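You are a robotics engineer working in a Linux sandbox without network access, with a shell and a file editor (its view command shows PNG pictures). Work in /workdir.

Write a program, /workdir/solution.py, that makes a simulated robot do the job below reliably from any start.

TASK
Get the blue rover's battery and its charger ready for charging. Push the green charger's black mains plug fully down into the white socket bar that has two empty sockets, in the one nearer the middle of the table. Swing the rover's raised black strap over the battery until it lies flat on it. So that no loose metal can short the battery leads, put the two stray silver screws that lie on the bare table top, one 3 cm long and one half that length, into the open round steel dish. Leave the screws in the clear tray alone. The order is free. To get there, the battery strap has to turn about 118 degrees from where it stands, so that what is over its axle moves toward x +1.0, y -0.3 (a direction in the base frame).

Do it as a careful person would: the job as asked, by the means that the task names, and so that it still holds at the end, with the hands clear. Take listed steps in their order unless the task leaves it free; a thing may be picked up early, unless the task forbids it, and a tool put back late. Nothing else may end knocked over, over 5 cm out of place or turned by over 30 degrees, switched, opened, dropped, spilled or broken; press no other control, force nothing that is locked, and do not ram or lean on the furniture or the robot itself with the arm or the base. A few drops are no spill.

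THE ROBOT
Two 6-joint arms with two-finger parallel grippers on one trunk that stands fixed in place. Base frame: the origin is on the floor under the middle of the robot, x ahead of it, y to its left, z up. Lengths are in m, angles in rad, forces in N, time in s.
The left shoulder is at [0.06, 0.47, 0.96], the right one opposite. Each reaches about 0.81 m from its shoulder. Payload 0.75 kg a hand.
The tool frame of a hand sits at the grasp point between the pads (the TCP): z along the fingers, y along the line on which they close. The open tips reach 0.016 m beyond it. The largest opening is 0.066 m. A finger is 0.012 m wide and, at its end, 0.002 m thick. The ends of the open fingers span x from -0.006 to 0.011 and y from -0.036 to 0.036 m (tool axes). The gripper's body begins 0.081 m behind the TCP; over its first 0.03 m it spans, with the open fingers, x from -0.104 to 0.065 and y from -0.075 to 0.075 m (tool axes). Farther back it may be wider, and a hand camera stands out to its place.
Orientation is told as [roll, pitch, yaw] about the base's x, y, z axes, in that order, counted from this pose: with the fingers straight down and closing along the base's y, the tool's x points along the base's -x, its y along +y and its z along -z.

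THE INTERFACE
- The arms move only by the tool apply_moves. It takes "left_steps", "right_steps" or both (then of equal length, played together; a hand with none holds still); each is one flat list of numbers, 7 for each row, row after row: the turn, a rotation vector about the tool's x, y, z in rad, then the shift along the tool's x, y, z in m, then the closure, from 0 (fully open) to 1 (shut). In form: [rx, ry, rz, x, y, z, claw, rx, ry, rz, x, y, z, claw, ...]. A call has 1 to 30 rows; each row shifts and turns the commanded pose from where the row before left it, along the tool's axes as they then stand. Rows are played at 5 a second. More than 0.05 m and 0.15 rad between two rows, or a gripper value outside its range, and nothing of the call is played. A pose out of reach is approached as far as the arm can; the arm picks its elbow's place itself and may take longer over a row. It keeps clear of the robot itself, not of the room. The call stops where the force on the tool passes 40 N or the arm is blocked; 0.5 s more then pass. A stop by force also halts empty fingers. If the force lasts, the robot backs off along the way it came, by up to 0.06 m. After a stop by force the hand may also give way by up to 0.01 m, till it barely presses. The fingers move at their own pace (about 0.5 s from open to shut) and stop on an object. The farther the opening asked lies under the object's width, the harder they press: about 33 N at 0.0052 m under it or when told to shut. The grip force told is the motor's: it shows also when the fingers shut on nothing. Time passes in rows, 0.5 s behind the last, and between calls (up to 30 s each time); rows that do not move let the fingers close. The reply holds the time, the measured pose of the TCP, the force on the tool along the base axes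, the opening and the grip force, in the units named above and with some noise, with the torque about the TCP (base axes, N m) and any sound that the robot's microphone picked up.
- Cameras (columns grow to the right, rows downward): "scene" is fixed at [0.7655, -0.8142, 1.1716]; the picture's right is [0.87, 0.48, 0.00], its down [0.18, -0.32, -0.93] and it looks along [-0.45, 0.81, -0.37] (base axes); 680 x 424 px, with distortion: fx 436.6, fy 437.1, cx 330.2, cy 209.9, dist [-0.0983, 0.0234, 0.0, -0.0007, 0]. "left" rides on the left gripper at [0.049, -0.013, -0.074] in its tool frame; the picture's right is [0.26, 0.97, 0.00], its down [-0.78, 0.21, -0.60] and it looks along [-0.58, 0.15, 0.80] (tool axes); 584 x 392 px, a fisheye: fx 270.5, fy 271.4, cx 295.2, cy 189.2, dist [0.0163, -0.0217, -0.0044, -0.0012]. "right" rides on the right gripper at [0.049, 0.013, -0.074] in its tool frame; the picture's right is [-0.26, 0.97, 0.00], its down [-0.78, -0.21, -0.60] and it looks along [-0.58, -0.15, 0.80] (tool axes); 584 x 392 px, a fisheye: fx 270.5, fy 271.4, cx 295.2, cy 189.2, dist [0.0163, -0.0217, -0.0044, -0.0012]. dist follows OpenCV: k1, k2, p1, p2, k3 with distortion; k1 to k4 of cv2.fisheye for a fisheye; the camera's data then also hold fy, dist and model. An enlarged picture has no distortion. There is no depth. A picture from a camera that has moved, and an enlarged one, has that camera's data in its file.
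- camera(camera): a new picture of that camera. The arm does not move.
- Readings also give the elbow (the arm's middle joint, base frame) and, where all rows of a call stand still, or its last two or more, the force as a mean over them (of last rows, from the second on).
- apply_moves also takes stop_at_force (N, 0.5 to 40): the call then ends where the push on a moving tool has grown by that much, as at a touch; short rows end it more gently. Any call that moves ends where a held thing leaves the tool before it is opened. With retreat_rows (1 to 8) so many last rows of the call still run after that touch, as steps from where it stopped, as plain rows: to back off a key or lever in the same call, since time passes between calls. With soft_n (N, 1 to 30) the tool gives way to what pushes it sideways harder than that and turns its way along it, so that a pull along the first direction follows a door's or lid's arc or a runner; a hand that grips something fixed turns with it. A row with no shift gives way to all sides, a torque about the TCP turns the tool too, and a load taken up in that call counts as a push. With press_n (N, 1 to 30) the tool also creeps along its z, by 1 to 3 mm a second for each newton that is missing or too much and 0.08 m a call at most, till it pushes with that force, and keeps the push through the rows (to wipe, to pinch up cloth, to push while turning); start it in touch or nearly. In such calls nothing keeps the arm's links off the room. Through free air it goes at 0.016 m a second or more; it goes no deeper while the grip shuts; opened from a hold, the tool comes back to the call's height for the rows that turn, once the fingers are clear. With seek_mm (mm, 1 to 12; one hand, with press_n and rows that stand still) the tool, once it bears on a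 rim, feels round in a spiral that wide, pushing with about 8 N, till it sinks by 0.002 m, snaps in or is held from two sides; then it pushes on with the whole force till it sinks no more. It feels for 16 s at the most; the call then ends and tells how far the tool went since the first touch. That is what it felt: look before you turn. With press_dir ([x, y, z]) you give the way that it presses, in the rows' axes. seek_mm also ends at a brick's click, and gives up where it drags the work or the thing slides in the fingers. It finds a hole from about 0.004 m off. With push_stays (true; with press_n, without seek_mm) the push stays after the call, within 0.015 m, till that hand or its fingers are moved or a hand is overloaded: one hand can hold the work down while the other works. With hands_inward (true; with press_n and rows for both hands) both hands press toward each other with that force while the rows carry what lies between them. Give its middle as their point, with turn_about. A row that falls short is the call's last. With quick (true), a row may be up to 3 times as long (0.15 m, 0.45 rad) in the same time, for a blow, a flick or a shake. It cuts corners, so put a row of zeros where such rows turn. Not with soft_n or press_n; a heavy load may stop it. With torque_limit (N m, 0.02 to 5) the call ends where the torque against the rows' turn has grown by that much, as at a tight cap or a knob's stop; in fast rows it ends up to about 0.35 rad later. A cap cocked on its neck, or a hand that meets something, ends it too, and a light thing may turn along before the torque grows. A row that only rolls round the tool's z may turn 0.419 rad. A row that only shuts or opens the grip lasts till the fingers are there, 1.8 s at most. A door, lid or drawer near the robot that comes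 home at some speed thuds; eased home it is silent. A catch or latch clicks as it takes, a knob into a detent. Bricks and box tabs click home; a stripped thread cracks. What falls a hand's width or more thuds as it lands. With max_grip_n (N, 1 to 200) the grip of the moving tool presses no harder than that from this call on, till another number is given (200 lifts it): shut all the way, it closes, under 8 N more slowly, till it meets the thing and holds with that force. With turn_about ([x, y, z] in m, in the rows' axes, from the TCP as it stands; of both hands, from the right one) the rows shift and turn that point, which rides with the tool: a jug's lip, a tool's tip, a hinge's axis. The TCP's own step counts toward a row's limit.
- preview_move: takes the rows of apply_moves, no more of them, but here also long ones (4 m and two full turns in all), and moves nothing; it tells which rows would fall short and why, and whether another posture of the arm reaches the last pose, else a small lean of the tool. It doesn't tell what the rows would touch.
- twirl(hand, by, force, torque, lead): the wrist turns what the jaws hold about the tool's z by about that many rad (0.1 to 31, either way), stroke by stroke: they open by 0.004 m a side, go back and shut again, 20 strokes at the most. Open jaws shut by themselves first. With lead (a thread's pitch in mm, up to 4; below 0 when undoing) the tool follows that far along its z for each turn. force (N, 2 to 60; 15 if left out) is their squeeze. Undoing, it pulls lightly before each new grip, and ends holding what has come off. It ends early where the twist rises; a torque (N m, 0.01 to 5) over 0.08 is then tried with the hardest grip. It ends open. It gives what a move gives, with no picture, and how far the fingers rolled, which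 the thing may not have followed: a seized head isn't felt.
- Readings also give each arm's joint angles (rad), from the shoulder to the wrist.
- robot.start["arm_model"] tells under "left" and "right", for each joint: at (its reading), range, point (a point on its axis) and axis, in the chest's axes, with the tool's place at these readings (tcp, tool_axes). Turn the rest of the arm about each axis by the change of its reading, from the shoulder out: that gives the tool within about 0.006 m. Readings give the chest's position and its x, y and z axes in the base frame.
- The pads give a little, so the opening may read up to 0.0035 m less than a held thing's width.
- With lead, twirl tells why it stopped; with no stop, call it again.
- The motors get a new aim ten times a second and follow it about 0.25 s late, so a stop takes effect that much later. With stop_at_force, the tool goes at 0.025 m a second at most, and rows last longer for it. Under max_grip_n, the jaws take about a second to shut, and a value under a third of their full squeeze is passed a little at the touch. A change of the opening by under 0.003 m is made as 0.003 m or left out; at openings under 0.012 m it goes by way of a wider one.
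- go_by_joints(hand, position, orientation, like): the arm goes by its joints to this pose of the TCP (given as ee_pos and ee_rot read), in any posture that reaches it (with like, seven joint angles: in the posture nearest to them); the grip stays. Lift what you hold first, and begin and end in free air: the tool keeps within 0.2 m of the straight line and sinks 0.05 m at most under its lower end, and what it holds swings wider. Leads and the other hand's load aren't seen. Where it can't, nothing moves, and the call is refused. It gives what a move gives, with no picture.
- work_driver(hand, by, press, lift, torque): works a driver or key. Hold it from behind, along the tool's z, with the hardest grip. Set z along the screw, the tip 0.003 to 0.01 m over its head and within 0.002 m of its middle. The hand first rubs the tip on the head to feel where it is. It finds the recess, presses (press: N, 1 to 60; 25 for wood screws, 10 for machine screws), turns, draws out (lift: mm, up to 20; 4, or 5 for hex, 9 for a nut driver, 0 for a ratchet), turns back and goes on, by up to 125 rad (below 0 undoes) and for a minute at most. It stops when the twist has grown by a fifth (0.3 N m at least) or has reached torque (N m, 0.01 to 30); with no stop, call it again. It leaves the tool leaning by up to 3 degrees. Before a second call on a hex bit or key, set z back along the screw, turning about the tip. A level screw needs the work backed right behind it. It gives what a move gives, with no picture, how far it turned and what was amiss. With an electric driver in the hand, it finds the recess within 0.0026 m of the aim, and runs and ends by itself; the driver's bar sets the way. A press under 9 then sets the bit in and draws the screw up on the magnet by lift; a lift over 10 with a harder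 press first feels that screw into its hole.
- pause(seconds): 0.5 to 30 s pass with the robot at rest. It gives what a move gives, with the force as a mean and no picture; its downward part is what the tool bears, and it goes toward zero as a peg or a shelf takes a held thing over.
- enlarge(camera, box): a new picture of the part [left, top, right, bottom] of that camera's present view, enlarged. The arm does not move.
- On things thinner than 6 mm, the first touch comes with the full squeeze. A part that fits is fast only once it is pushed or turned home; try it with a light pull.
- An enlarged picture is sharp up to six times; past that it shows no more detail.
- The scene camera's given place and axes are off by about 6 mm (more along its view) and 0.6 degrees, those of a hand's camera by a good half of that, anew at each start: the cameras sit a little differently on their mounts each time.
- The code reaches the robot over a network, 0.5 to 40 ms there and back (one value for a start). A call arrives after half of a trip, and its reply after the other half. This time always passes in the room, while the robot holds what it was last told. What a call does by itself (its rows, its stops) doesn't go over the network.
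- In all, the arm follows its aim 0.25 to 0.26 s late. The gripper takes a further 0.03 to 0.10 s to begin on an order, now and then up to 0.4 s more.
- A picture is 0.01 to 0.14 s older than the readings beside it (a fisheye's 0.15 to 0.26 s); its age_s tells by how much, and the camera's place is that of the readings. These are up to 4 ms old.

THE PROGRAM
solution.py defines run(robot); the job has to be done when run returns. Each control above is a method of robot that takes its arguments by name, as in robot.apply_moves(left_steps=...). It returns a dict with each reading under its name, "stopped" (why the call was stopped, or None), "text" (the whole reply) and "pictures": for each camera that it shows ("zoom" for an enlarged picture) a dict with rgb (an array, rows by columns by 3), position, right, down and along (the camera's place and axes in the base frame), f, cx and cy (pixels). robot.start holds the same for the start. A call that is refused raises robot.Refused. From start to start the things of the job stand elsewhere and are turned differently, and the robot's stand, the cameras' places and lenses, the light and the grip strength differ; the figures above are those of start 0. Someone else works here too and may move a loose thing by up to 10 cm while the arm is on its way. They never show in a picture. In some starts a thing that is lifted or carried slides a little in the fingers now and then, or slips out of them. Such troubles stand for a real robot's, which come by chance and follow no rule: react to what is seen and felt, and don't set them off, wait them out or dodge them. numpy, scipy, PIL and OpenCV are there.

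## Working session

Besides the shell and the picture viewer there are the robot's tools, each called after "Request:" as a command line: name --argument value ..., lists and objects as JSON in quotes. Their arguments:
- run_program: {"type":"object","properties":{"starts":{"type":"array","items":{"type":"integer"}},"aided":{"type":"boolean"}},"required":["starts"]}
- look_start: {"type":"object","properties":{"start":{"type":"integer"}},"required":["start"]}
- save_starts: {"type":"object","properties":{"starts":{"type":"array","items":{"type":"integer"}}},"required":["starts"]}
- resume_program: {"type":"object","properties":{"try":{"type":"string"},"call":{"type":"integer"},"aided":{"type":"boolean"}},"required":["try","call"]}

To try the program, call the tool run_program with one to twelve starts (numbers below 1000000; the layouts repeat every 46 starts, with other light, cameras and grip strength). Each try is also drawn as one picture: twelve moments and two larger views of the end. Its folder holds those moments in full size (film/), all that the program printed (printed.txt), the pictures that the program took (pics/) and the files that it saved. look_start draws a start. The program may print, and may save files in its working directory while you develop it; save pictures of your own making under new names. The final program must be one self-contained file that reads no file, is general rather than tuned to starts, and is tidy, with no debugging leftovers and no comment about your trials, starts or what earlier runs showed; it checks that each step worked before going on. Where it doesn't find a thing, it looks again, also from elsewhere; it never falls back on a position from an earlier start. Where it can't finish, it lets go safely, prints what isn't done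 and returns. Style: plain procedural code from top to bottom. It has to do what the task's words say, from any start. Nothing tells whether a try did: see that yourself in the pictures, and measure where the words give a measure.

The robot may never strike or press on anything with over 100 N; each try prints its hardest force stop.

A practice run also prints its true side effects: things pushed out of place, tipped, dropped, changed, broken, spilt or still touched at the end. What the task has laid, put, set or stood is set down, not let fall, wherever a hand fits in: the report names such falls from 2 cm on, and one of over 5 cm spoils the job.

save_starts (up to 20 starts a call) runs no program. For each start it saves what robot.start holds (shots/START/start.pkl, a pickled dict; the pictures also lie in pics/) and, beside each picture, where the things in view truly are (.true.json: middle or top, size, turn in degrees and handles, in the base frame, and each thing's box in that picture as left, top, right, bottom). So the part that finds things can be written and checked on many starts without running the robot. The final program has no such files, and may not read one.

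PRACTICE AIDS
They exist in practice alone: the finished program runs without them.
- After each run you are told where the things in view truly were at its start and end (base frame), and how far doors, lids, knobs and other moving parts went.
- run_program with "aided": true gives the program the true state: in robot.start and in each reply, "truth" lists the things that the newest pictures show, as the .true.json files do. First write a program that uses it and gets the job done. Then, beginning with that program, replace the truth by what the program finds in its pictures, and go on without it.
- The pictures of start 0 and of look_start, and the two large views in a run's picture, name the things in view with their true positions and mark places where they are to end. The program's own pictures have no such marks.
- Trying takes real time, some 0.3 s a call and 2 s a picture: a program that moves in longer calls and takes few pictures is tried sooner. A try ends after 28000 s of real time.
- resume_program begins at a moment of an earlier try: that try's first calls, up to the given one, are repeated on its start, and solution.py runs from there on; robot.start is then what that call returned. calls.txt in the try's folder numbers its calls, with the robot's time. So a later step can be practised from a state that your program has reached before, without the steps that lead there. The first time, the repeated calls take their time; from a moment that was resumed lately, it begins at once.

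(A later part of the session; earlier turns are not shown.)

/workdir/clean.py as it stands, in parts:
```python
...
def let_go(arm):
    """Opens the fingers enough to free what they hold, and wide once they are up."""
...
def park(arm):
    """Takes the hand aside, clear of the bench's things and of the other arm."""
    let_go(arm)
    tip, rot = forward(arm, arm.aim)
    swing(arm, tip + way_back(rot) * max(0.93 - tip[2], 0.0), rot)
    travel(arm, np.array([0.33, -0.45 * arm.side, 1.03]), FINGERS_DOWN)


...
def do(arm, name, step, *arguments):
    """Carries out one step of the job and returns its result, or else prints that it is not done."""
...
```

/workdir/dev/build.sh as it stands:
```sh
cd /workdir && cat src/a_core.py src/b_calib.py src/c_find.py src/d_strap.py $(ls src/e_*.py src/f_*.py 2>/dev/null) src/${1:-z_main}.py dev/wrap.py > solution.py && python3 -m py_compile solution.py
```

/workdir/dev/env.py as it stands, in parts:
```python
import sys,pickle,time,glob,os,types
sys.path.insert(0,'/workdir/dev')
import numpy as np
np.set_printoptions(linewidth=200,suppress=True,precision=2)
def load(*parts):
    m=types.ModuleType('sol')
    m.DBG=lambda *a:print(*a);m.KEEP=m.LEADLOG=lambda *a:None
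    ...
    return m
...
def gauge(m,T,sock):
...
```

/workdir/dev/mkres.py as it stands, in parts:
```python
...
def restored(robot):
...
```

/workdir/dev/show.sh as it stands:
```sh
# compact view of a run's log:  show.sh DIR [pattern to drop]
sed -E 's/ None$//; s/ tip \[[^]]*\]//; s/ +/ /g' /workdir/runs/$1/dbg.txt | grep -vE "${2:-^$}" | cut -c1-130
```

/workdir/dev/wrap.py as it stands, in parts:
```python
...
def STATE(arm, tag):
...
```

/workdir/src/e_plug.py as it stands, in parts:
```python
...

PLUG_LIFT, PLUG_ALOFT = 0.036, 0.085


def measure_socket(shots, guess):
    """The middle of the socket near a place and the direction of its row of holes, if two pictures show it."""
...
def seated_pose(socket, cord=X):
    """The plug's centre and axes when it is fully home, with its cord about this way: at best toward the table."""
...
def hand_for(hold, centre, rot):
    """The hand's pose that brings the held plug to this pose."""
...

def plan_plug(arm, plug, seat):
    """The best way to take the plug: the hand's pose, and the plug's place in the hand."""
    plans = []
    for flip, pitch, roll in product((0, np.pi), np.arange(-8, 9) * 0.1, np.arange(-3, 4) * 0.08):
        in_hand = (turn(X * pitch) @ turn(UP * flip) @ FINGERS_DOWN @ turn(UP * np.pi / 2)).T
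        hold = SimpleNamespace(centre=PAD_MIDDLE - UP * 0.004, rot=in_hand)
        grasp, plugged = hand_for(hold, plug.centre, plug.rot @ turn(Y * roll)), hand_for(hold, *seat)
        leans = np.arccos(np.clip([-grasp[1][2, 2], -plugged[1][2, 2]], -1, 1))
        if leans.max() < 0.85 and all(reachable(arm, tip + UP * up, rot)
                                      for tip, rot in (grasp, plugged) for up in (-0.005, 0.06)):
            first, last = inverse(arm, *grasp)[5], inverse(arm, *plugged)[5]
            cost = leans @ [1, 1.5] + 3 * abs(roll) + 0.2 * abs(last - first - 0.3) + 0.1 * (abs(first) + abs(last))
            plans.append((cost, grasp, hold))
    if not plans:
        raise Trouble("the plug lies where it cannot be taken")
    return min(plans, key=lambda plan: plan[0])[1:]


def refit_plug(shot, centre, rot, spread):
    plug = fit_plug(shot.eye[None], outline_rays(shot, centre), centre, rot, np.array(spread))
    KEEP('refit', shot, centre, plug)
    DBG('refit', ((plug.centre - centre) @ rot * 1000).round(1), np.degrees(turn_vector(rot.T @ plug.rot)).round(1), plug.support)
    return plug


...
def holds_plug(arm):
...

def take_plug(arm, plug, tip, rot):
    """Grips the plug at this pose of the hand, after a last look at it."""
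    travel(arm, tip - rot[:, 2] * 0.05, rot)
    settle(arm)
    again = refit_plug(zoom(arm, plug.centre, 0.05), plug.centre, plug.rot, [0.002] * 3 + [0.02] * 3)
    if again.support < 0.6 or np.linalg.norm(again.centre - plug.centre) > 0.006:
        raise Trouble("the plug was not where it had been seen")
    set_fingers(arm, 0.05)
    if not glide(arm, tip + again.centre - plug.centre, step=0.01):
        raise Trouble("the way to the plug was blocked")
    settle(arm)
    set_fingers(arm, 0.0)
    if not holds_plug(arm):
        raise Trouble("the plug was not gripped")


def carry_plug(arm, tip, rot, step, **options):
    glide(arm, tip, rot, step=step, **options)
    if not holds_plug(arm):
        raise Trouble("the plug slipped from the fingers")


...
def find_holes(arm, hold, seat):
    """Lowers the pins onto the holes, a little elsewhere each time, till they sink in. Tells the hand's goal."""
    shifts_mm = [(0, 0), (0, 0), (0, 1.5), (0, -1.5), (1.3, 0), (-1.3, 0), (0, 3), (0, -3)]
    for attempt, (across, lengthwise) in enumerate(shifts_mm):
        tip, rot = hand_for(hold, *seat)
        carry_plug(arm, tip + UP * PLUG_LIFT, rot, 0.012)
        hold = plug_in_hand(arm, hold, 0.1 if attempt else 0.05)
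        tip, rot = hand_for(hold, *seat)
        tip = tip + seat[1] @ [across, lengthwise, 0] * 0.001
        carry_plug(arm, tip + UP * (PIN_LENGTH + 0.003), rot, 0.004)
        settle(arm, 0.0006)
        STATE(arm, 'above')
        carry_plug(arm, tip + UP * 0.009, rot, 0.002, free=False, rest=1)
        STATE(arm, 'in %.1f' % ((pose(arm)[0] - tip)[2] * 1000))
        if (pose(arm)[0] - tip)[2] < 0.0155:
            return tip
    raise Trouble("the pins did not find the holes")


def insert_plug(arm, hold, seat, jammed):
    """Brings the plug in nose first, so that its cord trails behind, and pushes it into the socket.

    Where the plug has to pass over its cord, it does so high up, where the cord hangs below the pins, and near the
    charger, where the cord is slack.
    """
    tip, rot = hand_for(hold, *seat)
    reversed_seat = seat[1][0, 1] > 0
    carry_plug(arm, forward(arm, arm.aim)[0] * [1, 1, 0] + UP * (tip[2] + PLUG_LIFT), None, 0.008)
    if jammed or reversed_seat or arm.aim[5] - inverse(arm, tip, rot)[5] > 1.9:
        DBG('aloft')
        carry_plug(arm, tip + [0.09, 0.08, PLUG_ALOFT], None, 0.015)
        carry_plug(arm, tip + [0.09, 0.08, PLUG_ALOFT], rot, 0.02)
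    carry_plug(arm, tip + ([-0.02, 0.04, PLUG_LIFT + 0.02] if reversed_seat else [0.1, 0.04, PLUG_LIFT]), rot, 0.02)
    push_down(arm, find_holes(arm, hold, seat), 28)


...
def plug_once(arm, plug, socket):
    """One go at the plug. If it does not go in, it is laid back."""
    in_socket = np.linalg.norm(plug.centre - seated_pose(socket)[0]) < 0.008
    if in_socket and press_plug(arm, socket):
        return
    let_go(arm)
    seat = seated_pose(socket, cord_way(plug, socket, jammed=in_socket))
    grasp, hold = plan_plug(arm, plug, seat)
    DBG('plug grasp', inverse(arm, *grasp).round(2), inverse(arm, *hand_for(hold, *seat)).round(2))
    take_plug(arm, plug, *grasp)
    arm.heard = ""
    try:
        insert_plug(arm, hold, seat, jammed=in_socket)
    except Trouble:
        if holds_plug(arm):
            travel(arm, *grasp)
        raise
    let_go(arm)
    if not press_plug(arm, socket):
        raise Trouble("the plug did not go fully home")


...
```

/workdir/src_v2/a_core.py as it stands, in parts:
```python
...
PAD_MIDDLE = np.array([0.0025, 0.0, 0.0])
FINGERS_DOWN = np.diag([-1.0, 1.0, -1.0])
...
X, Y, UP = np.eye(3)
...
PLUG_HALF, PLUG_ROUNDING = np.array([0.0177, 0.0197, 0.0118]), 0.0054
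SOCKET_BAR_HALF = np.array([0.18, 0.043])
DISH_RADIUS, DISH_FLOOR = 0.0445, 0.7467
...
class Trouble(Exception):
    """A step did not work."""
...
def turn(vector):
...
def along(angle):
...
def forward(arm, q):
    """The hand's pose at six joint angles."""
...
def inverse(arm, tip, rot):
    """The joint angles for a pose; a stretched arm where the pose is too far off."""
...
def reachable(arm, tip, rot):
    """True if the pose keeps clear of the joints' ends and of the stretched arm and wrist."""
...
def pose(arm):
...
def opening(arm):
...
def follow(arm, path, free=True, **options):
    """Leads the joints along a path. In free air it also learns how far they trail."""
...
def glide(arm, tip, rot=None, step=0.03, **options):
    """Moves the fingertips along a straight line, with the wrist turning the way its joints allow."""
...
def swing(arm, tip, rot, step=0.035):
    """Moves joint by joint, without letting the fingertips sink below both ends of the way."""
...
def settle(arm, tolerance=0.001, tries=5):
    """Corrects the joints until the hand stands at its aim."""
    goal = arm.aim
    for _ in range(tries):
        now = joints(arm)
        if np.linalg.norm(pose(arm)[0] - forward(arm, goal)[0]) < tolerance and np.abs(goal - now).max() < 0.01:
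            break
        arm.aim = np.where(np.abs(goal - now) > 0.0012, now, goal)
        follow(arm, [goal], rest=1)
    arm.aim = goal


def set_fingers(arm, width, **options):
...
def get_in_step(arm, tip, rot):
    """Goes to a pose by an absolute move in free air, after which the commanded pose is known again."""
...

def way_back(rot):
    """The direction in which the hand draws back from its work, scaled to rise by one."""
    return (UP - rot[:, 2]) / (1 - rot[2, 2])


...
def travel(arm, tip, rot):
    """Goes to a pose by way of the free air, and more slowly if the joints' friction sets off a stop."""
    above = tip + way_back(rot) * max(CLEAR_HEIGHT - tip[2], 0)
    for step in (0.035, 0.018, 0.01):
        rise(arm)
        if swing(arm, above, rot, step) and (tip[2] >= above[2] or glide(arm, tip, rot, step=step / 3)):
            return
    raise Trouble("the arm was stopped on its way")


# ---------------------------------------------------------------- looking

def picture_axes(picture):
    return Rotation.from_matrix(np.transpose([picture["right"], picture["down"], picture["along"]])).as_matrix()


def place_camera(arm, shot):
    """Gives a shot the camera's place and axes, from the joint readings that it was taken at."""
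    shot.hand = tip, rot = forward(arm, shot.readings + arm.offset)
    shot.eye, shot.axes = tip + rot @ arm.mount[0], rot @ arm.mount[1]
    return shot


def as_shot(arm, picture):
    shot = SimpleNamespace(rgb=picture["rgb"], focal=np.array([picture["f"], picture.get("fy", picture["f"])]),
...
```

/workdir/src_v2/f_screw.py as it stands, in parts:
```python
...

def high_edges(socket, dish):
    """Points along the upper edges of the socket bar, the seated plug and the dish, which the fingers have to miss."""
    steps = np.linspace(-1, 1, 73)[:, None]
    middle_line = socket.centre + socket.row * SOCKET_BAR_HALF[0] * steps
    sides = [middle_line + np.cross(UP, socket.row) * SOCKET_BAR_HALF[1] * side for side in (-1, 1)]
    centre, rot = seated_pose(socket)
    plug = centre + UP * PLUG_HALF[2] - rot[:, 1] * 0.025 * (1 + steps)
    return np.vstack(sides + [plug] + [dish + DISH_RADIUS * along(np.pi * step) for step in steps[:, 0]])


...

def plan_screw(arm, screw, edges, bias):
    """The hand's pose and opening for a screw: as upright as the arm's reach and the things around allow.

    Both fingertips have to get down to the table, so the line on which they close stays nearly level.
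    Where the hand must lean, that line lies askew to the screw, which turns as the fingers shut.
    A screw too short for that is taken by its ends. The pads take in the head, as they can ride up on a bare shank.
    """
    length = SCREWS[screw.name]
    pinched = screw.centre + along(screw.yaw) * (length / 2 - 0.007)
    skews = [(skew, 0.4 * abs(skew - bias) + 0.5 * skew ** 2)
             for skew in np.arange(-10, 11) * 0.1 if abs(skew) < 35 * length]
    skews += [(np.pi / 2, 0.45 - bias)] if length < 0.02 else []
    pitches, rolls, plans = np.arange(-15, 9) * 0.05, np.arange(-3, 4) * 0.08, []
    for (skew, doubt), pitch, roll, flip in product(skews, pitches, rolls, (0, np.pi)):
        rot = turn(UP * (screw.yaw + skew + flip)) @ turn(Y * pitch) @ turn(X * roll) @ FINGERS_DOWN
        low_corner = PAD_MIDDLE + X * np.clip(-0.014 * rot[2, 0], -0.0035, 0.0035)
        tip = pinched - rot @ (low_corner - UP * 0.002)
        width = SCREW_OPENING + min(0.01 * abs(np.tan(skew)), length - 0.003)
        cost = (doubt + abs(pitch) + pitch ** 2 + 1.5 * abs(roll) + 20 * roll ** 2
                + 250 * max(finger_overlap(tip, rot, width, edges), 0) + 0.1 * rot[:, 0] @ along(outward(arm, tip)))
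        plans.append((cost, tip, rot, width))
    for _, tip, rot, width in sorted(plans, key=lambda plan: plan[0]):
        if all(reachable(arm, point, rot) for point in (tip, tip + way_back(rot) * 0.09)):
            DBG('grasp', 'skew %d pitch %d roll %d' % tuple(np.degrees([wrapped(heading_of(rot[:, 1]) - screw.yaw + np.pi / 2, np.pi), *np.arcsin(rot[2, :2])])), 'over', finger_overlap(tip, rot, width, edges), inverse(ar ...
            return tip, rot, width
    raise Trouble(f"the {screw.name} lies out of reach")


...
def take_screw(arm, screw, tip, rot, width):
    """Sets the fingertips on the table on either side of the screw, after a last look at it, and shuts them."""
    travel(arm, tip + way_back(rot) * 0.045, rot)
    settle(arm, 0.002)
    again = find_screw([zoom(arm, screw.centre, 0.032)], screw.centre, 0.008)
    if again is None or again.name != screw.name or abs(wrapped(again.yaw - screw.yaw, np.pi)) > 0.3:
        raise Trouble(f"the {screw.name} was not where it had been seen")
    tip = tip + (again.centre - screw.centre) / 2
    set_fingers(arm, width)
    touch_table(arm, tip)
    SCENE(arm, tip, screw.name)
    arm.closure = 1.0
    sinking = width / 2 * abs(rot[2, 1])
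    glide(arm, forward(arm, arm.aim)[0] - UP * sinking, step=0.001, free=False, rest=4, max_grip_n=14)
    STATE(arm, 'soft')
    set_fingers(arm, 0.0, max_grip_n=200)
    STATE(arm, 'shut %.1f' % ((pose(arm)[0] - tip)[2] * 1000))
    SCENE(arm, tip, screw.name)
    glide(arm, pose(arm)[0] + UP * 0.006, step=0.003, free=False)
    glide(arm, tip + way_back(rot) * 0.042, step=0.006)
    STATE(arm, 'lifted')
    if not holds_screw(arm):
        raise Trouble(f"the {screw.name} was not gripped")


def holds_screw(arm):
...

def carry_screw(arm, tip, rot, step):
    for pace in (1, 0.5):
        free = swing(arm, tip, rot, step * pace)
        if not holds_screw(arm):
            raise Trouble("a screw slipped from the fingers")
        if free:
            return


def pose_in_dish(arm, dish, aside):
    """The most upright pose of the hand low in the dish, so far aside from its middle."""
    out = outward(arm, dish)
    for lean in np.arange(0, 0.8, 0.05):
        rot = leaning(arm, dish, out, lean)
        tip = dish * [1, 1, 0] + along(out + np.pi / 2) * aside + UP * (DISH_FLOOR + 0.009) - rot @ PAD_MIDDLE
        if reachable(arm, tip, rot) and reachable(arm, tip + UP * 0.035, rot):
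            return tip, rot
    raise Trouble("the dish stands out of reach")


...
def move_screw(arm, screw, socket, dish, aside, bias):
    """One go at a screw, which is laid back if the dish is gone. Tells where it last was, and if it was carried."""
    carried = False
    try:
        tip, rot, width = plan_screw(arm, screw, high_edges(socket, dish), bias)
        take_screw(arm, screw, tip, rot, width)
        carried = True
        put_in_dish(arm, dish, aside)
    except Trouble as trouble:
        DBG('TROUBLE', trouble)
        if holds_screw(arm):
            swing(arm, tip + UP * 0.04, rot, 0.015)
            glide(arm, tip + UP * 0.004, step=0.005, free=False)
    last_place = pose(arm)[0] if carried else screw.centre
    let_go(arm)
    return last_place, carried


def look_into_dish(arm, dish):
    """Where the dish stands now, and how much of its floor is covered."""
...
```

View /workdir/dev/a.png

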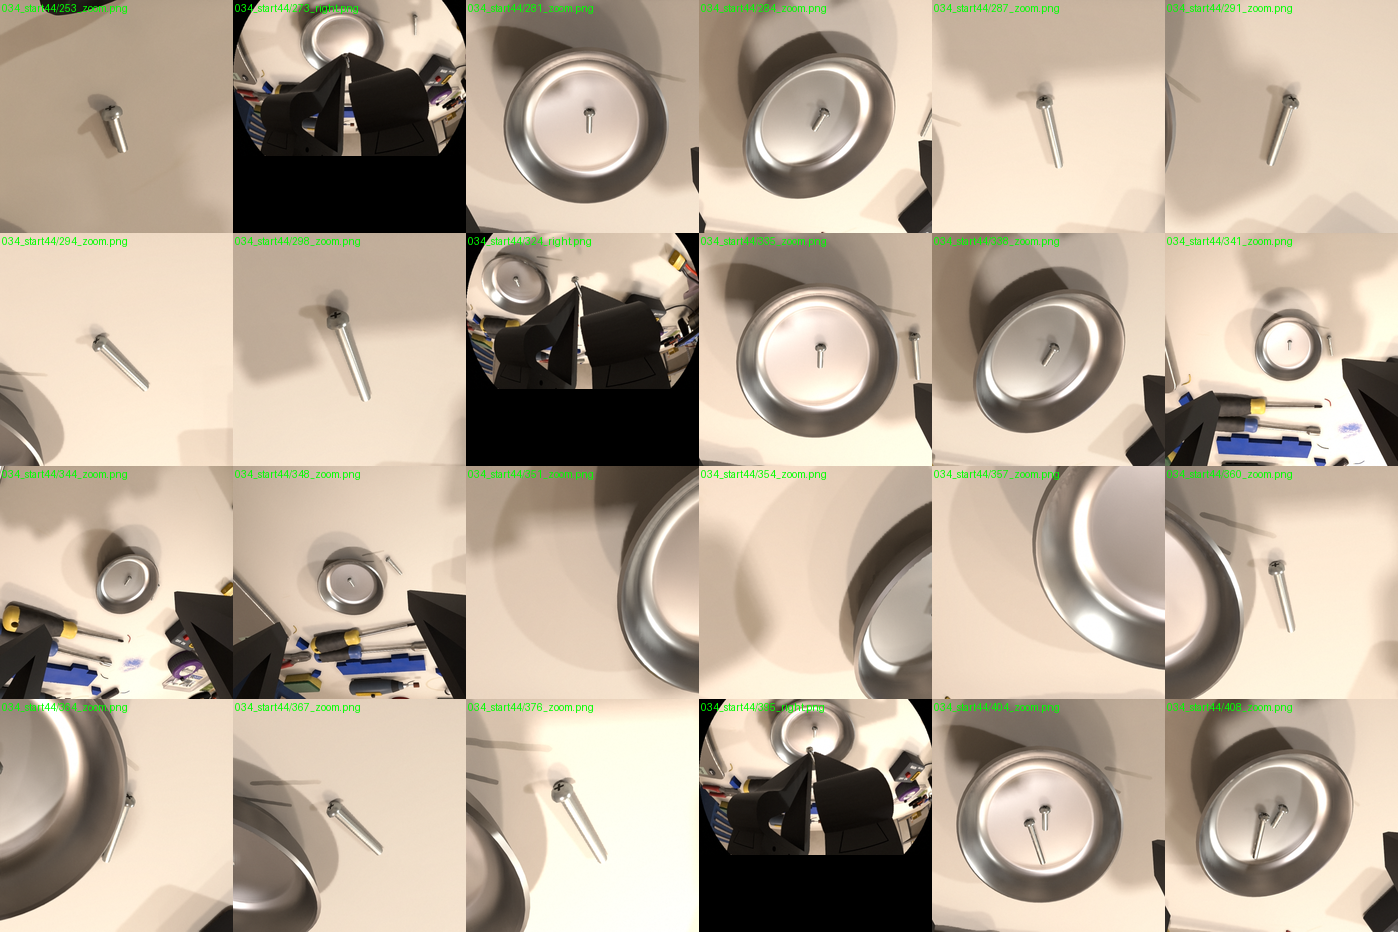

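```bash
cd /workdir/dev && cat > t47.py <<'EOF'
from env import *
rows=[]
for f in sorted(glob.glob('/workdir/runs/0[23]*/calls.pkl')):
    if f.split('/')[-2][:3] in ('020','021','028','029','031','032'): continue
    start,log,truth,kept,lead=pickle.load(open(f,'rb'))
    prev=None
    for name,n,aim,heading,driven,ld,q,off,free in lead:
        if name!='right': continue
        r=log[n-1][2]
        if 'right_wrist_force' not in r: continue
        rows.append((f.split('/')[-2],n,q-off,heading,driven,np.array(r['right_wrist_force']),r['right_ee_pos'][2],r['stopped'],len(log[n-1][1].get('right_steps',[]))//7,prev))
        prev=q-off
    del start,log,kept
pickle.dump(rows,open('ph.pkl','wb'))
EOF
python3 t47.py; python3 - <<'EOF'
import pickle,numpy as np
np.set_printoptions(precision=2,suppress=True,linewidth=200)
R=pickle.load(open('ph.pkl','rb'))
free=[r for r in R if r[6]>0.785 and not r[7]]
print('h1 h2 | q2 bins: mean/max |F|')
for h1 in (-1,1):
  for h2 in (-1,1):
    s=f'{h1:2d} {h2:2d} '
    for lo,hi in ((0.6,0.8),(0.8,0.9),(0.9,1.0),(1.0,1.15),(1.15,1.4),(1.4,2)):
        F=[np.linalg.norm(r[5]) for r in free if lo<r[2][2]<=hi and r[3][1]==h1 and r[3][2]==h2]
        s+=f' | {lo}-{hi} n{len(F):4d} '+(f'{np.mean(F):4.1f}/{np.max(F):4.1f}' if F else '   -     ')
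    print(s)
for r in R:
    if r[7] and r[2][2]<1.5: print(r[0],r[1],'q',r[2][:3],'from',r[9][:3],'h',r[3][:3],'z',r[6],'rows',r[8],r[7][:20],r[7].split('at ')[-1][:5])
EOF
```

```text
h1 h2 | q2 bins: mean/max |F|
-1 -1  | 0.6-0.8 n  91 10.7/31.2 | 0.8-0.9 n  89 10.8/24.9 | 0.9-1.0 n  36  9.3/14.6 | 1.0-1.15 n  14  9.6/13.0 | 1.15-1.4 n  43  9.5/18.8 | 1.4-2 n  80 10.4/21.1
-1  1  | 0.6-0.8 n  52 24.2/38.4 | 0.8-0.9 n 190 25.3/36.4 | 0.9-1.0 n  97 24.0/33.5 | 1.0-1.15 n  49 23.9/28.3 | 1.15-1.4 n  86 21.8/26.9 | 1.4-2 n 244 16.6/24.1
 1 -1  | 0.6-0.8 n 209 24.5/35.0 | 0.8-0.9 n 317 22.2/33.2 | 0.9-1.0 n  71 23.7/30.0 | 1.0-1.15 n  22 21.2/26.2 | 1.15-1.4 n  42 18.2/23.1 | 1.4-2 n 127 14.0/18.6
 1  1  | 0.6-0.8 n 125 11.3/31.7 | 0.8-0.9 n 285  9.6/30.8 | 0.9-1.0 n  62  8.2/23.4 | 1.0-1.15 n   8  7.0/ 8.7 | 1.15-1.4 n  65  6.5/ 9.5 | 1.4-2 n 224 12.2/36.9
022_start4 243 q [0.14 0.83 1.32] from [0.14 0.83 1.32] h [1. 1. 1.] z 0.7561 rows 5 stopped in row 1 (ri 40 N 
022_start9 201 q [0.53 1.16 0.75] from [0.53 1.16 0.76] h [1. 1. 1.] z 0.756 rows 5 stopped in row 1 (ri 40 N 
023_start14 241 q [0.72 1.1  0.76] from [0.72 1.12 0.75] h [ 1. -1.  1.] z 0.7657 rows 11 stopped in row 4 (ri 40 N 
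```

```bash
cd /workdir && python3 - <<'EOF'
def edit(p,pairs):
    s=open(p).read()
    for a,b in pairs:
        assert s.count(a)==1,(p,a,s.count(a))
        s=s.replace(a,b)
    open(p,'w').write(s)
edit('src/a_core.py',[
('''        follow(arm, [goal], rest=1)
    arm.aim = goal
''','''        if not follow(arm, [goal], rest=1):
            return
    arm.aim = goal
'''),
('''def way_back(rot):''','''def hop(arm, tip, rot, step):
    """Swings to a pose in free air, and goes on once if it is stopped.

    On a stretched arm the friction of shoulder and elbow reads as a hard push while they turn opposite ways.
    So the second go leads up and over, with both turning the same way.
    """
    if swing(arm, tip, rot, step):
        return True
    top = arm.aim.copy()
    top[1:3] = np.minimum(arm.aim, inverse(arm, tip, rot))[1:3] - 0.02
    DBG('hop')
    get_in_step(arm, *forward(arm, top))
    return swing(arm, tip, rot, step)


def way_back(rot):'''),
('''        if swing(arm, above, rot, step) and (tip[2]''','''        if hop(arm, above, rot, step) and (tip[2]'''),
('''    raise Trouble("the arm was stopped on its way")
''','''    raise Trouble("the arm was stopped on its way")


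def carry(arm, move, tip, rot, step, holds):
    """Takes the held thing to a pose in free air, and makes sure that both got there."""
    arrived = move(arm, tip, rot, step) or any(hop(arm, tip, rot, step) for _ in range(2))
    if not holds(arm):
        raise Trouble("it slipped from the fingers")
    if not arrived:
        raise Trouble("the arm was stopped on its way")


def finger_overlap(tip, rot, width, points):
    """How deep the points reach into the wedge of the fingers at this opening."""
    x, y, z = ((points - tip) @ rot - PAD_MIDDLE).T
    return max(np.min([0.008 - 0.3 * z - np.abs(x), width / 2 + 0.004 - 0.45 * z - np.abs(y), -z], axis=0).max(), 0)
'''),
])
s=open('src/e_plug.py').read()
a=s.index('def plan_plug('); b=s.index('def refit_plug(')
s=s[:a]+'''def bar_edges(socket):
    """Points along the socket bar's upper edges."""
    middle_line = socket.centre + socket.row * SOCKET_BAR_HALF[0] * np.linspace(-1, 1, 73)[:, None]
    return np.vstack([middle_line + np.cross(UP, socket.row) * SOCKET_BAR_HALF[1] * side for side in (-1, 1)])


def plan_plug(arm, plug, seat, edges):
    """The best way to take the plug, clear of some edges: the hand's pose, its opening and the plug's place in it."""
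    plans = []
    for flip, pitch, roll, (width, depth, doubt) in product((0, np.pi), np.arange(-8, 9) * 0.1,
                                                            np.arange(-3, 4) * 0.08, PLUG_GRIPS):
        in_hand = (turn(X * pitch) @ turn(UP * flip) @ FINGERS_DOWN @ turn(UP * np.pi / 2)).T
        hold = SimpleNamespace(centre=PAD_MIDDLE - UP * depth, rot=in_hand)
        grasp, plugged = hand_for(hold, plug.centre, plug.rot @ turn(Y * roll)), hand_for(hold, *seat)
        leans = np.arccos(np.clip([-grasp[1][2, 2], -plugged[1][2, 2]], -1, 1))
        if leans.max() < 0.85 and all(reachable(arm, tip + UP * up, rot)
                                      for tip, rot in (grasp, plugged) for up in (-0.005, 0.06)):
            first, last = inverse(arm, *grasp)[5], inverse(arm, *plugged)[5]
            cost = leans @ [1, 1.5] + 3 * abs(roll) + 0.2 * abs(last - first - 0.3) + 0.1 * (abs(first) + abs(last))
            plans.append((cost + doubt + 250 * finger_overlap(*grasp, width, edges), grasp, width, hold))
    if not plans:
        raise Trouble("the plug lies where it cannot be taken")
    return min(plans, key=lambda plan: plan[0])[1:]


'''+s[b:]
open('src/e_plug.py','w').write(s)
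edit('src/e_plug.py',[
('''PLUG_LIFT, PLUG_ALOFT = 0.036, 0.085
''','''PLUG_LIFT, PLUG_ALOFT = 0.036, 0.085
# Ways to grip it: the opening, how far the fingertips go past its middle, and how much worse that is.
PLUG_GRIPS = [(0.05, 0.004, 0.0), (0.042, 0.004, 0.2), (0.042, 0.001, 0.4)]
'''),
('''def take_plug(arm, plug, tip, rot):
    """Grips the plug at this pose of the hand, after a last look at it."""''','''def take_plug(arm, plug, tip, rot, width):
    """Grips the plug at this pose of the hand, after a last look at it."""'''),
('''    set_fingers(arm, 0.05)
    if not glide(arm, tip + again.centre - plug.centre, step=0.01):
        raise Trouble("the way to the plug was blocked")
    settle(arm)
''','''    tip = tip + again.centre - plug.centre
    set_fingers(arm, width)
    for clearance in (0.02, 0.0):
        if not glide(arm, tip - rot[:, 2] * clearance, rot, step=0.008) or (tip - pose(arm)[0]) @ rot[:, 2] > clearance + 0.008:
            raise Trouble("the way to the plug was blocked")
        settle(arm)
        STATE(arm, 'at plug')
'''),
('''def carry_plug(arm, tip, rot, step, **options):
    glide(arm, tip, rot, step=step, **options)
    if not holds_plug(arm):
        raise Trouble("the plug slipped from the fingers")
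''','''def carry_plug(arm, tip, rot, step):
    carry(arm, glide, tip, rot, step, holds_plug)
'''),
('''        carry_plug(arm, tip + UP * 0.009, rot, 0.002, free=False, rest=1)
''','''        glide(arm, tip + UP * 0.009, rot, 0.002, free=False, rest=1)
'''),
('''        if (pose(arm)[0] - tip)[2] < 0.0155:''','''        if holds_plug(arm) and (pose(arm)[0] - tip)[2] < 0.0155:'''),
('''    carry_plug(arm, forward(arm, arm.aim)[0] * [1, 1, 0] + UP * (tip[2] + PLUG_LIFT), None, 0.008)
''','''    taken_tip, taken_rot = forward(arm, arm.aim)
    carry_plug(arm, taken_tip * [1, 1, 0] + UP * (tip[2] + PLUG_LIFT), taken_rot, 0.008)
'''),
('''[0.09, 0.08, PLUG_ALOFT], None, 0.015)''','''[0.09, 0.08, PLUG_ALOFT], taken_rot, 0.015)'''),
('''    grasp, hold = plan_plug(arm, plug, seat)
''','''    grasp, width, hold = plan_plug(arm, plug, seat, bar_edges(socket))
    DBG('grip', width, hold.centre, grasp[1][2], finger_overlap(*grasp, width, bar_edges(socket)))
'''),
('''    take_plug(arm, plug, *grasp)
''','''    take_plug(arm, plug, *grasp, width)
'''),
])
edit('src/e_plug.py',[('''        if not glide(arm, tip - rot[:, 2] * clearance, rot, step=0.008) or (tip - pose(arm)[0]) @ rot[:, 2] > clearance + 0.008:
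''','''        goal = tip - rot[:, 2] * clearance
        if not glide(arm, goal, rot, step=0.008) or (goal - pose(arm)[0]) @ rot[:, 2] > 0.008:
''')])
s=open('src/f_screw.py').read()
a=s.index('def high_edges('); b=s.index('def plan_screw(')
s=s[:a]+'''def high_edges(socket, dish):
    """Points along the upper edges of the socket bar, the seated plug and the dish, which the fingers have to miss."""
    centre, rot = seated_pose(socket)
    plug = centre + UP * PLUG_HALF[2] - rot[:, 1] * np.linspace(0, 0.05, 26)[:, None]
    rim = [dish + DISH_RADIUS * along(angle) for angle in np.arange(72) * np.pi / 36]
    return np.vstack([bar_edges(socket), plug, rim])


'''+s[b:]
a=s.index('def carry_screw('); b=s.index('def pose_in_dish(')
s=s[:a]+'''def carry_screw(arm, tip, rot, step):
    carry(arm, swing, tip, rot, step, holds_screw)


'''+s[b:]
open('src/f_screw.py','w').write(s)
edit('src/f_screw.py',[
('250 * max(finger_overlap(tip, rot, width, edges), 0)','250 * finger_overlap(tip, rot, width, edges)'),
('''    glide(arm, tip + way_back(rot) * 0.042, step=0.006)
    STATE(arm, 'lifted')
    if not holds_screw(arm):
        raise Trouble(f"the {screw.name} was not gripped")
''','''    carry(arm, glide, tip + way_back(rot) * 0.042, rot, 0.006, holds_screw)
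    STATE(arm, 'lifted')
'''),
('''            swing(arm, tip + UP * 0.04, rot, 0.015)
            glide(arm, tip + UP * 0.004, step=0.005, free=False)
''','''            hop(arm, tip + UP * 0.04, rot, 0.015)
            hop(arm, tip + UP * 0.004, rot, 0.005)
'''),
])
EOF
cat > dev/body.py <<'EOF'

def run(robot):
    arm, socket = restored(robot)
    STATE(arm, 'start')
    dish = np.array([0.633, -0.203, 0.763])
    do(arm, "dish", put_in_dish, dish, -0.008)
    STATE(arm, 'after')
    let_go(arm)
    look_into_dish(arm, dish)
    park(arm)
EOF
python3 dev/mkres.py 035_start44 dev/body.py && python3 dev/strip.py
```

```text
unused: set() lines 1476 longest 119
```

Request:
resume_program --try "034_start44" --call 284 --aided true

```text
start 44: the program ran to its end; ended at 473 s after 20 calls; force stops 3, the hardest at 40 N; side effects: none; picture: runs/036_start44/film.png
truly, at the start (base frame, m): battery charger plug middle [0.549, -0.304, 0.761], turned -173.0 degrees; socket middle [0.402, -0.31, 0.768], turned 90.0 degrees; battery strap middle [0.522, 0.259, 0.88], turned to 120.0 degrees (shut -3.0, open 170.0); long screw middle [0.594, -0.123, 0.742], turned 31.0 degrees; steel parts dish middle [0.633, -0.209, 0.752], turned 180.0 degrees; short screw middle [0.498, -0.329, 0.742], turned -18.0 degrees; motor nut middle [0.466, 0.236, 0.827], turned 75.0 degrees; balance wire middle [0.5, 0.121, 0.798]; balance wire middle [0.503, 0.119, 0.799]; balance wire middle [0.506, 0.118, 0.798]; balance wire middle [0.508, 0.118, 0.798]; balance board middle [0.39, 0.055, 0.744], turned 90.0 degrees; motor nut middle [0.491, 0.228, 0.827], turned 75.0 degrees; balance board lead middle [0.394, 0.011, 0.746]; start button middle [0.457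, -0.038, 0.788], slid to -0.0 (shut 0.0, open 0.002); battery power lead middle [0.534, 0.092, 0.799]
truly, at the end (base frame, m): battery charger plug middle [0.402, -0.31, 0.781], turned 90.0 degrees; socket middle [0.402, -0.31, 0.768], turned 90.0 degrees; battery strap middle [0.568, 0.246, 0.852], turned to -0.4 degrees (shut -3.0, open 170.0); long screw middle [0.637, -0.214, 0.749], turned 25.0 degrees; steel parts dish middle [0.633, -0.209, 0.752], turned 180.0 degrees; short screw middle [0.629, -0.208, 0.749], turned 9.0 degrees; slotted wall panel middle [0.457, 0.332, 0.849], turned 76.0 degrees; drive wheel middle [0.444, 0.256, 0.778], turned to 0.0 degrees (shut 0.0, open 360.0); rover battery middle [0.567, 0.267, 0.839], turned 76.0 degrees; battery charger cord middle [0.464, -0.258, 0.76]; rover chassis middle [0.609, 0.397, 0.805], turned 76.0 degrees; organiser lid middle [0.575, 0.623, 0.818], turned to 91.0 degrees (shut 0.0, open 92.0); controller module middle [0.644, 0.338, 0.849], turned 76.0 degrees; timber stand middle [0.574, 0.281, 0.776], turned 76.0 degrees; kitchen scale middle [0.62, -0.455, 0.749], turned 90.0 degrees; terminal block middle [0.514, 0.674, 0.75], turned 10.0 degrees
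truly, parts that move: battery strap turns from -3 (shut) to 170 (open) degrees: 120 at the start, -0.4 to 120 on the way, -0.4 at the end; start button slides from 0 (shut) to 2 (open) mm: -0 at the start, -0 to -0 on the way, -0 at the end; drive wheel turns from 0 (shut) to 360 (open) degrees: 0 at the start, 0 to 0 on the way, 0 at the end; drive wheel turns from 0 (shut) to 360 (open) degrees: 0 at the start, 0 to 0 on the way, 0 at the end; drive wheel turns from 0 (shut) to 360 (open) degrees: 0 at the start, 0 to 0 on the way, 0 at the end; organiser lid turns from 0 (shut) to 92 (open) degrees: 91 at the start, 91 to 91 on the way, 91 at the end; drive wheel turns from 0 (shut) to 360 (open) degrees: 0 at the start, 0 to 0 on the way, 0 at the end; drive wheel turns from 0 (shut) to 360 (open) degrees: 0 at the start, 0 to 0 on the way, 0 at the end
```

```bash
cd /workdir && sh dev/show.sh 036_start44; python3 - <<'EOF'
import pickle,numpy as np
start,log,truth,kept,lead=pickle.load(open('/workdir/runs/036_start44/calls.pkl','rb'))
print(start.get('text','')[-300:])
for k,(n,a,r) in enumerate(log[:18]):
    print(k+1,n,len(a.get('right_steps',[]))//7,r.get('right_ee_pos'),r.get('right_wrist_force'),r.get('right_grip_width'),(r.get('stopped') or '')[:80])
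EOF
```

```text
2 start err [0. 0. 0.] F [-29.6, -19.7, 3.6] w 0.0038 stopped in row 3 (right hand): the force on the tool passed its limit at 40 
3 stop stopped in row 5 (right hand): the force on the tool passed its limit at 40 N (the readings are from after the
6 dish [ 0.634 -0.203 0.763] 0.5779
7 in dish err [1.8 3.5 0.8] F [9.1, 5.4, 3.6] w 0.0038
9 after err [2.1 3. 2.1] F [-4.4, -1.2, -8.1] w 0.0127
18 dish [ 0.633 -0.203 0.763] 0.862
18 filled 269.6875
est position: [0.0001, 0.0001, 0.9601]
chest axes: [[1.0, 0.0, 0.0], [0.0, 1.0, 0.0], [0.0, 0.0, 1.0]]
stops so far: 2, the hardest at 40 N
stopped in row 3 (right hand): the force on the tool passed its limit at 40 N (the readings are from after the stop); the commanded pose is now the measured one
1 camera 0 None None None 
2 camera 0 None None None 
3 apply_moves 9 [0.6138, -0.1514, 0.7959] [-16.3, -9.5, 1.8] 0.0038 stopped in row 5 (right hand): the force on the tool passed its limit at 40 N (t
4 apply_moves 6 [0.6366, -0.2122, 0.8011] [27.4, 12.1, -6.2] 0.0038 
5 pause 0 [0.6366, -0.2124, 0.8013] [26.0, 11.8, -5.4] 0.0038 
6 camera 0 None None None 
7 apply_moves 7 [0.637, -0.2122, 0.7713] [9.1, 5.4, 3.6] 0.0038 
8 apply_moves 4 [0.6362, -0.2124, 0.771] [-12.9, -6.1, -0.1] 0.0127 
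9 apply_moves 5 [0.6374, -0.2128, 0.8006] [-4.4, -1.2, -8.1] 0.0127 
10 apply_moves 6 [0.6336, -0.2163, 0.8578] [27.0, 12.9, -3.8] 0.0127 
11 go_by_joints 0 [0.6294, -0.2181, 0.8561] [23.3, 10.9, 1.1] 0.0127 
12 apply_moves 4 [0.6292, -0.2182, 0.8559] [11.6, 4.0, -1.2] 0.066 
13 apply_moves 2 [0.6031, -0.2209, 0.8695] [31.6, 15.1, -2.1] 0.066 
14 pause 0 [0.6024, -0.2211, 0.8695] [31.2, 13.8, -2.6] 0.066 
15 enlarge 0 None None None 
16 apply_moves 10 [0.6205, -0.2735, 0.8506] [2.4, 0.8, 3.8] 0.066 
17 pause 0 [0.62, -0.2736, 0.8494] [-4.8, 0.8, 4.3] 0.066 
18 enlarge 0 None None None 
```

```bash
cd /workdir && cat > dev/body.py <<'EOF'

def run(robot):
    global swing
    arm, socket = restored(robot)
    real = swing
    def balky(*a):
        global swing
        swing = real
        return False
    dish = np.array([0.633, -0.203, 0.763])
    tip, rot = pose_in_dish(arm, dish, -0.008)
    for goal in ((tip + UP * 0.028, rot), (tip, rot), (tip + UP * 0.09, rot), (np.array([0.4, -0.3, 0.84]), FINGERS_DOWN), (tip + UP * 0.06, rot)):
        swing = balky
        DBG('result', hop(arm, *goal, 0.015), goal[0])
        STATE(arm, 'after')
    do(arm, "dish", put_in_dish, dish, -0.008)
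    park(arm)
EOF
python3 dev/mkres.py 035_start44 dev/body.py
```

```text
(no output)
```

Request:
resume_program --try "034_start44" --call 284

```text
start 44: the program ran to its end; ended at 493 s after 24 calls; force stops 2, the hardest at 40 N; side effects: none; picture: runs/037_start44/film.png
truly, at the start (base frame, m): battery charger plug middle [0.549, -0.304, 0.761], turned -173.0 degrees; socket middle [0.402, -0.31, 0.768], turned 90.0 degrees; battery strap middle [0.522, 0.259, 0.88], turned to 120.0 degrees (shut -3.0, open 170.0); long screw middle [0.594, -0.123, 0.742], turned 31.0 degrees; steel parts dish middle [0.633, -0.209, 0.752], turned 180.0 degrees; short screw middle [0.498, -0.329, 0.742], turned -18.0 degrees; motor nut middle [0.466, 0.236, 0.827], turned 75.0 degrees; balance wire middle [0.5, 0.121, 0.798]; balance wire middle [0.503, 0.119, 0.799]; balance wire middle [0.506, 0.118, 0.798]; balance wire middle [0.508, 0.118, 0.798]; balance board middle [0.39, 0.055, 0.744], turned 90.0 degrees; motor nut middle [0.491, 0.228, 0.827], turned 75.0 degrees; balance board lead middle [0.394, 0.011, 0.746]; start button middle [0.457, -0.038, 0.788], slid to -0.0 (shut 0.0, open 0.002); battery power lead middle [0.534, 0.092, 0.799]
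truly, at the end (base frame, m): battery charger plug middle [0.402, -0.31, 0.781], turned 90.0 degrees; socket middle [0.402, -0.31, 0.768], turned 90.0 degrees; battery strap middle [0.568, 0.246, 0.852], turned to -0.4 degrees (shut -3.0, open 170.0); long screw middle [0.634, -0.218, 0.749], turned 24.0 degrees; steel parts dish middle [0.633, -0.209, 0.752], turned 180.0 degrees; slotted wall panel middle [0.457, 0.332, 0.849], turned 76.0 degrees; drive wheel middle [0.444, 0.256, 0.778], turned to 0.0 degrees (shut 0.0, open 360.0); rover battery middle [0.567, 0.267, 0.839], turned 76.0 degrees; battery charger cord middle [0.464, -0.258, 0.76]; rover chassis middle [0.609, 0.397, 0.805], turned 76.0 degrees; organiser lid middle [0.575, 0.623, 0.818], turned to 91.0 degrees (shut 0.0, open 92.0); controller module middle [0.644, 0.338, 0.849], turned 76.0 degrees; timber stand middle [0.574, 0.281, 0.776], turned 76.0 degrees; terminal block middle [0.524, 0.641, 0.75], turned 20.0 degrees; kitchen scale middle [0.62, -0.455, 0.749], turned 90.0 degrees; charge current dial middle [0.458, -0.121, 0.793], turned to 0.0 degrees (shut 0.0, open 180.0)
truly, parts that move: battery strap turns from -3 (shut) to 170 (open) degrees: 120 at the start, -0.4 to 120 on the way, -0.4 at the end; start button slides from 0 (shut) to 2 (open) mm: -0 at the start, -0 to -0 on the way, -0 at the end; main switch slides from 0 (shut) to 10 (open) mm: 0 at the start, 0 to 0 on the way, 0 at the end; charge current dial turns from 0 (shut) to 180 (open) degrees: 0 at the start, 0 to 0 on the way, 0 at the end; charger mode switch slides from 0 (shut) to 10 (open) mm: 0 at the start, 0 to 0 on the way, 0 at the end; drive wheel turns from 0 (shut) to 360 (open) degrees: 0 at the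 start, 0 to 0 on the way, 0 at the end; organiser lid turns from 0 (shut) to 92 (open) degrees: 91 at the start, 91 to 91 on the way, 91 at the end; kitchen scale tare button slides from 0 (shut) to 2 (open) mm: -0 at the start, -0 to -0 on the way, -0 at the end
```

```bash
cd /workdir && sh dev/show.sh 037_start44 | cut -c1-100; python3 - <<'EOF'
import pickle,numpy as np
start,log,truth,kept,lead=pickle.load(open('/workdir/runs/037_start44/calls.pkl','rb'))
for k,(n,a,r) in enumerate(log[2:16]):
    print(k+3,n,len(a.get('right_steps',[]))//7,r.get('right_ee_pos'),r.get('right_wrist_force'),r.get('right_grip_width'),(r.get('stopped') or '')[:80])
EOF
sh dev/build.sh
```

```text
2 hop
4 stop stopped in row 1 (right hand): the force on the tool passed its limit at 40 N (the readings a
4 result False [ 0.6386 -0.2092 0.7843]
4 after err [0. 0. 0.] F [6.7, 2.9, 0.3] w 0.0038 stopped in row 1 (right hand): the force on the to
4 hop
6 result True [ 0.6386 -0.2092 0.7563]
6 after err [-1.8 0.8 -2.3] F [3.1, 1.3, 4.5] w 0.0038
6 hop
8 result True [ 0.6386 -0.2092 0.8463]
8 after err [-0.8 -2.6 -0.8] F [11.5, 5.4, -6.1] w 0.0038
8 hop
11 result True [ 0.4 -0.3 0.84]
11 after err [2.1 0.4 5.9] F [13.5, 6.0, -1.5] w 0.0038
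11 hop
14 result True [ 0.6386 -0.2092 0.8163]
14 after err [0.9 1.3 2.6] F [1.8, 2.0, 5.4] w 0.0038
17 dish [ 0.633 -0.202 0.763] 0.6114
18 in dish err [-0.8 -0.9 -1.5] F [6.6, 3.2, 5.1] w 0.0038
3 go_by_joints 0 [0.6104, -0.1174, 0.8268] [3.5, 2.2, -7.1] 0.0038 
4 apply_moves 9 [0.6121, -0.117, 0.8312] [6.7, 2.9, 0.3] 0.0038 stopped in row 1 (right hand): the force on the tool passed its limit at 40 N (t
5 go_by_joints 0 [0.612, -0.1167, 0.8313] [-4.7, -2.6, -4.9] 0.0038 
6 apply_moves 10 [0.6335, -0.2147, 0.7683] [3.1, 1.3, 4.5] 0.0038 
7 go_by_joints 0 [0.6687, -0.2007, 0.866] [4.4, 2.0, -5.9] 0.0038 
8 apply_moves 6 [0.6347, -0.2184, 0.8599] [11.5, 5.4, -6.1] 0.0038 
9 go_by_joints 0 [0.5591, -0.2519, 1.2904] [-2.1, -2.0, -11.0] 0.0038 
10 apply_moves 30 [0.4654, -0.2759, 0.9256] [17.6, 7.5, 0.0] 0.0038 
11 apply_moves 10 [0.4031, -0.3035, 0.8618] [13.5, 6.0, -1.5] 0.0038 
12 go_by_joints 0 [0.5744, -0.2172, 1.3246] [-6.1, -4.1, -12.5] 0.0038 
13 apply_moves 30 [0.6529, -0.1996, 0.9475] [-15.1, -6.6, -0.5] 0.0038 
14 apply_moves 13 [0.6362, -0.2145, 0.8332] [1.8, 2.0, 5.4] 0.0038 
15 apply_moves 3 [0.6348, -0.2163, 0.796] [7.6, 3.9, 4.9] 0.0038 
16 pause 0 [0.6345, -0.2165, 0.7952] [6.7, 3.0, 4.2] 0.0038 
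```

```bash
cd /workdir && python3 - <<'EOF'
p='src/a_core.py'
s=open(p).read()
s=s.replace('''    top[1:3] = np.minimum(arm.aim, inverse(arm, tip, rot))[1:3] - 0.02
''','''    top[1:3] += np.clip(inverse(arm, tip, rot) - arm.aim, -0.15, 0)[1:3] - 0.02
''').replace("any(hop(arm, tip, rot, step) for _ in range(2))","any(hop(arm, tip, rot, step) for _ in range(3))")
open(p,'w').write(s)
EOF
sh dev/build.sh
```

```text
(no output)
```

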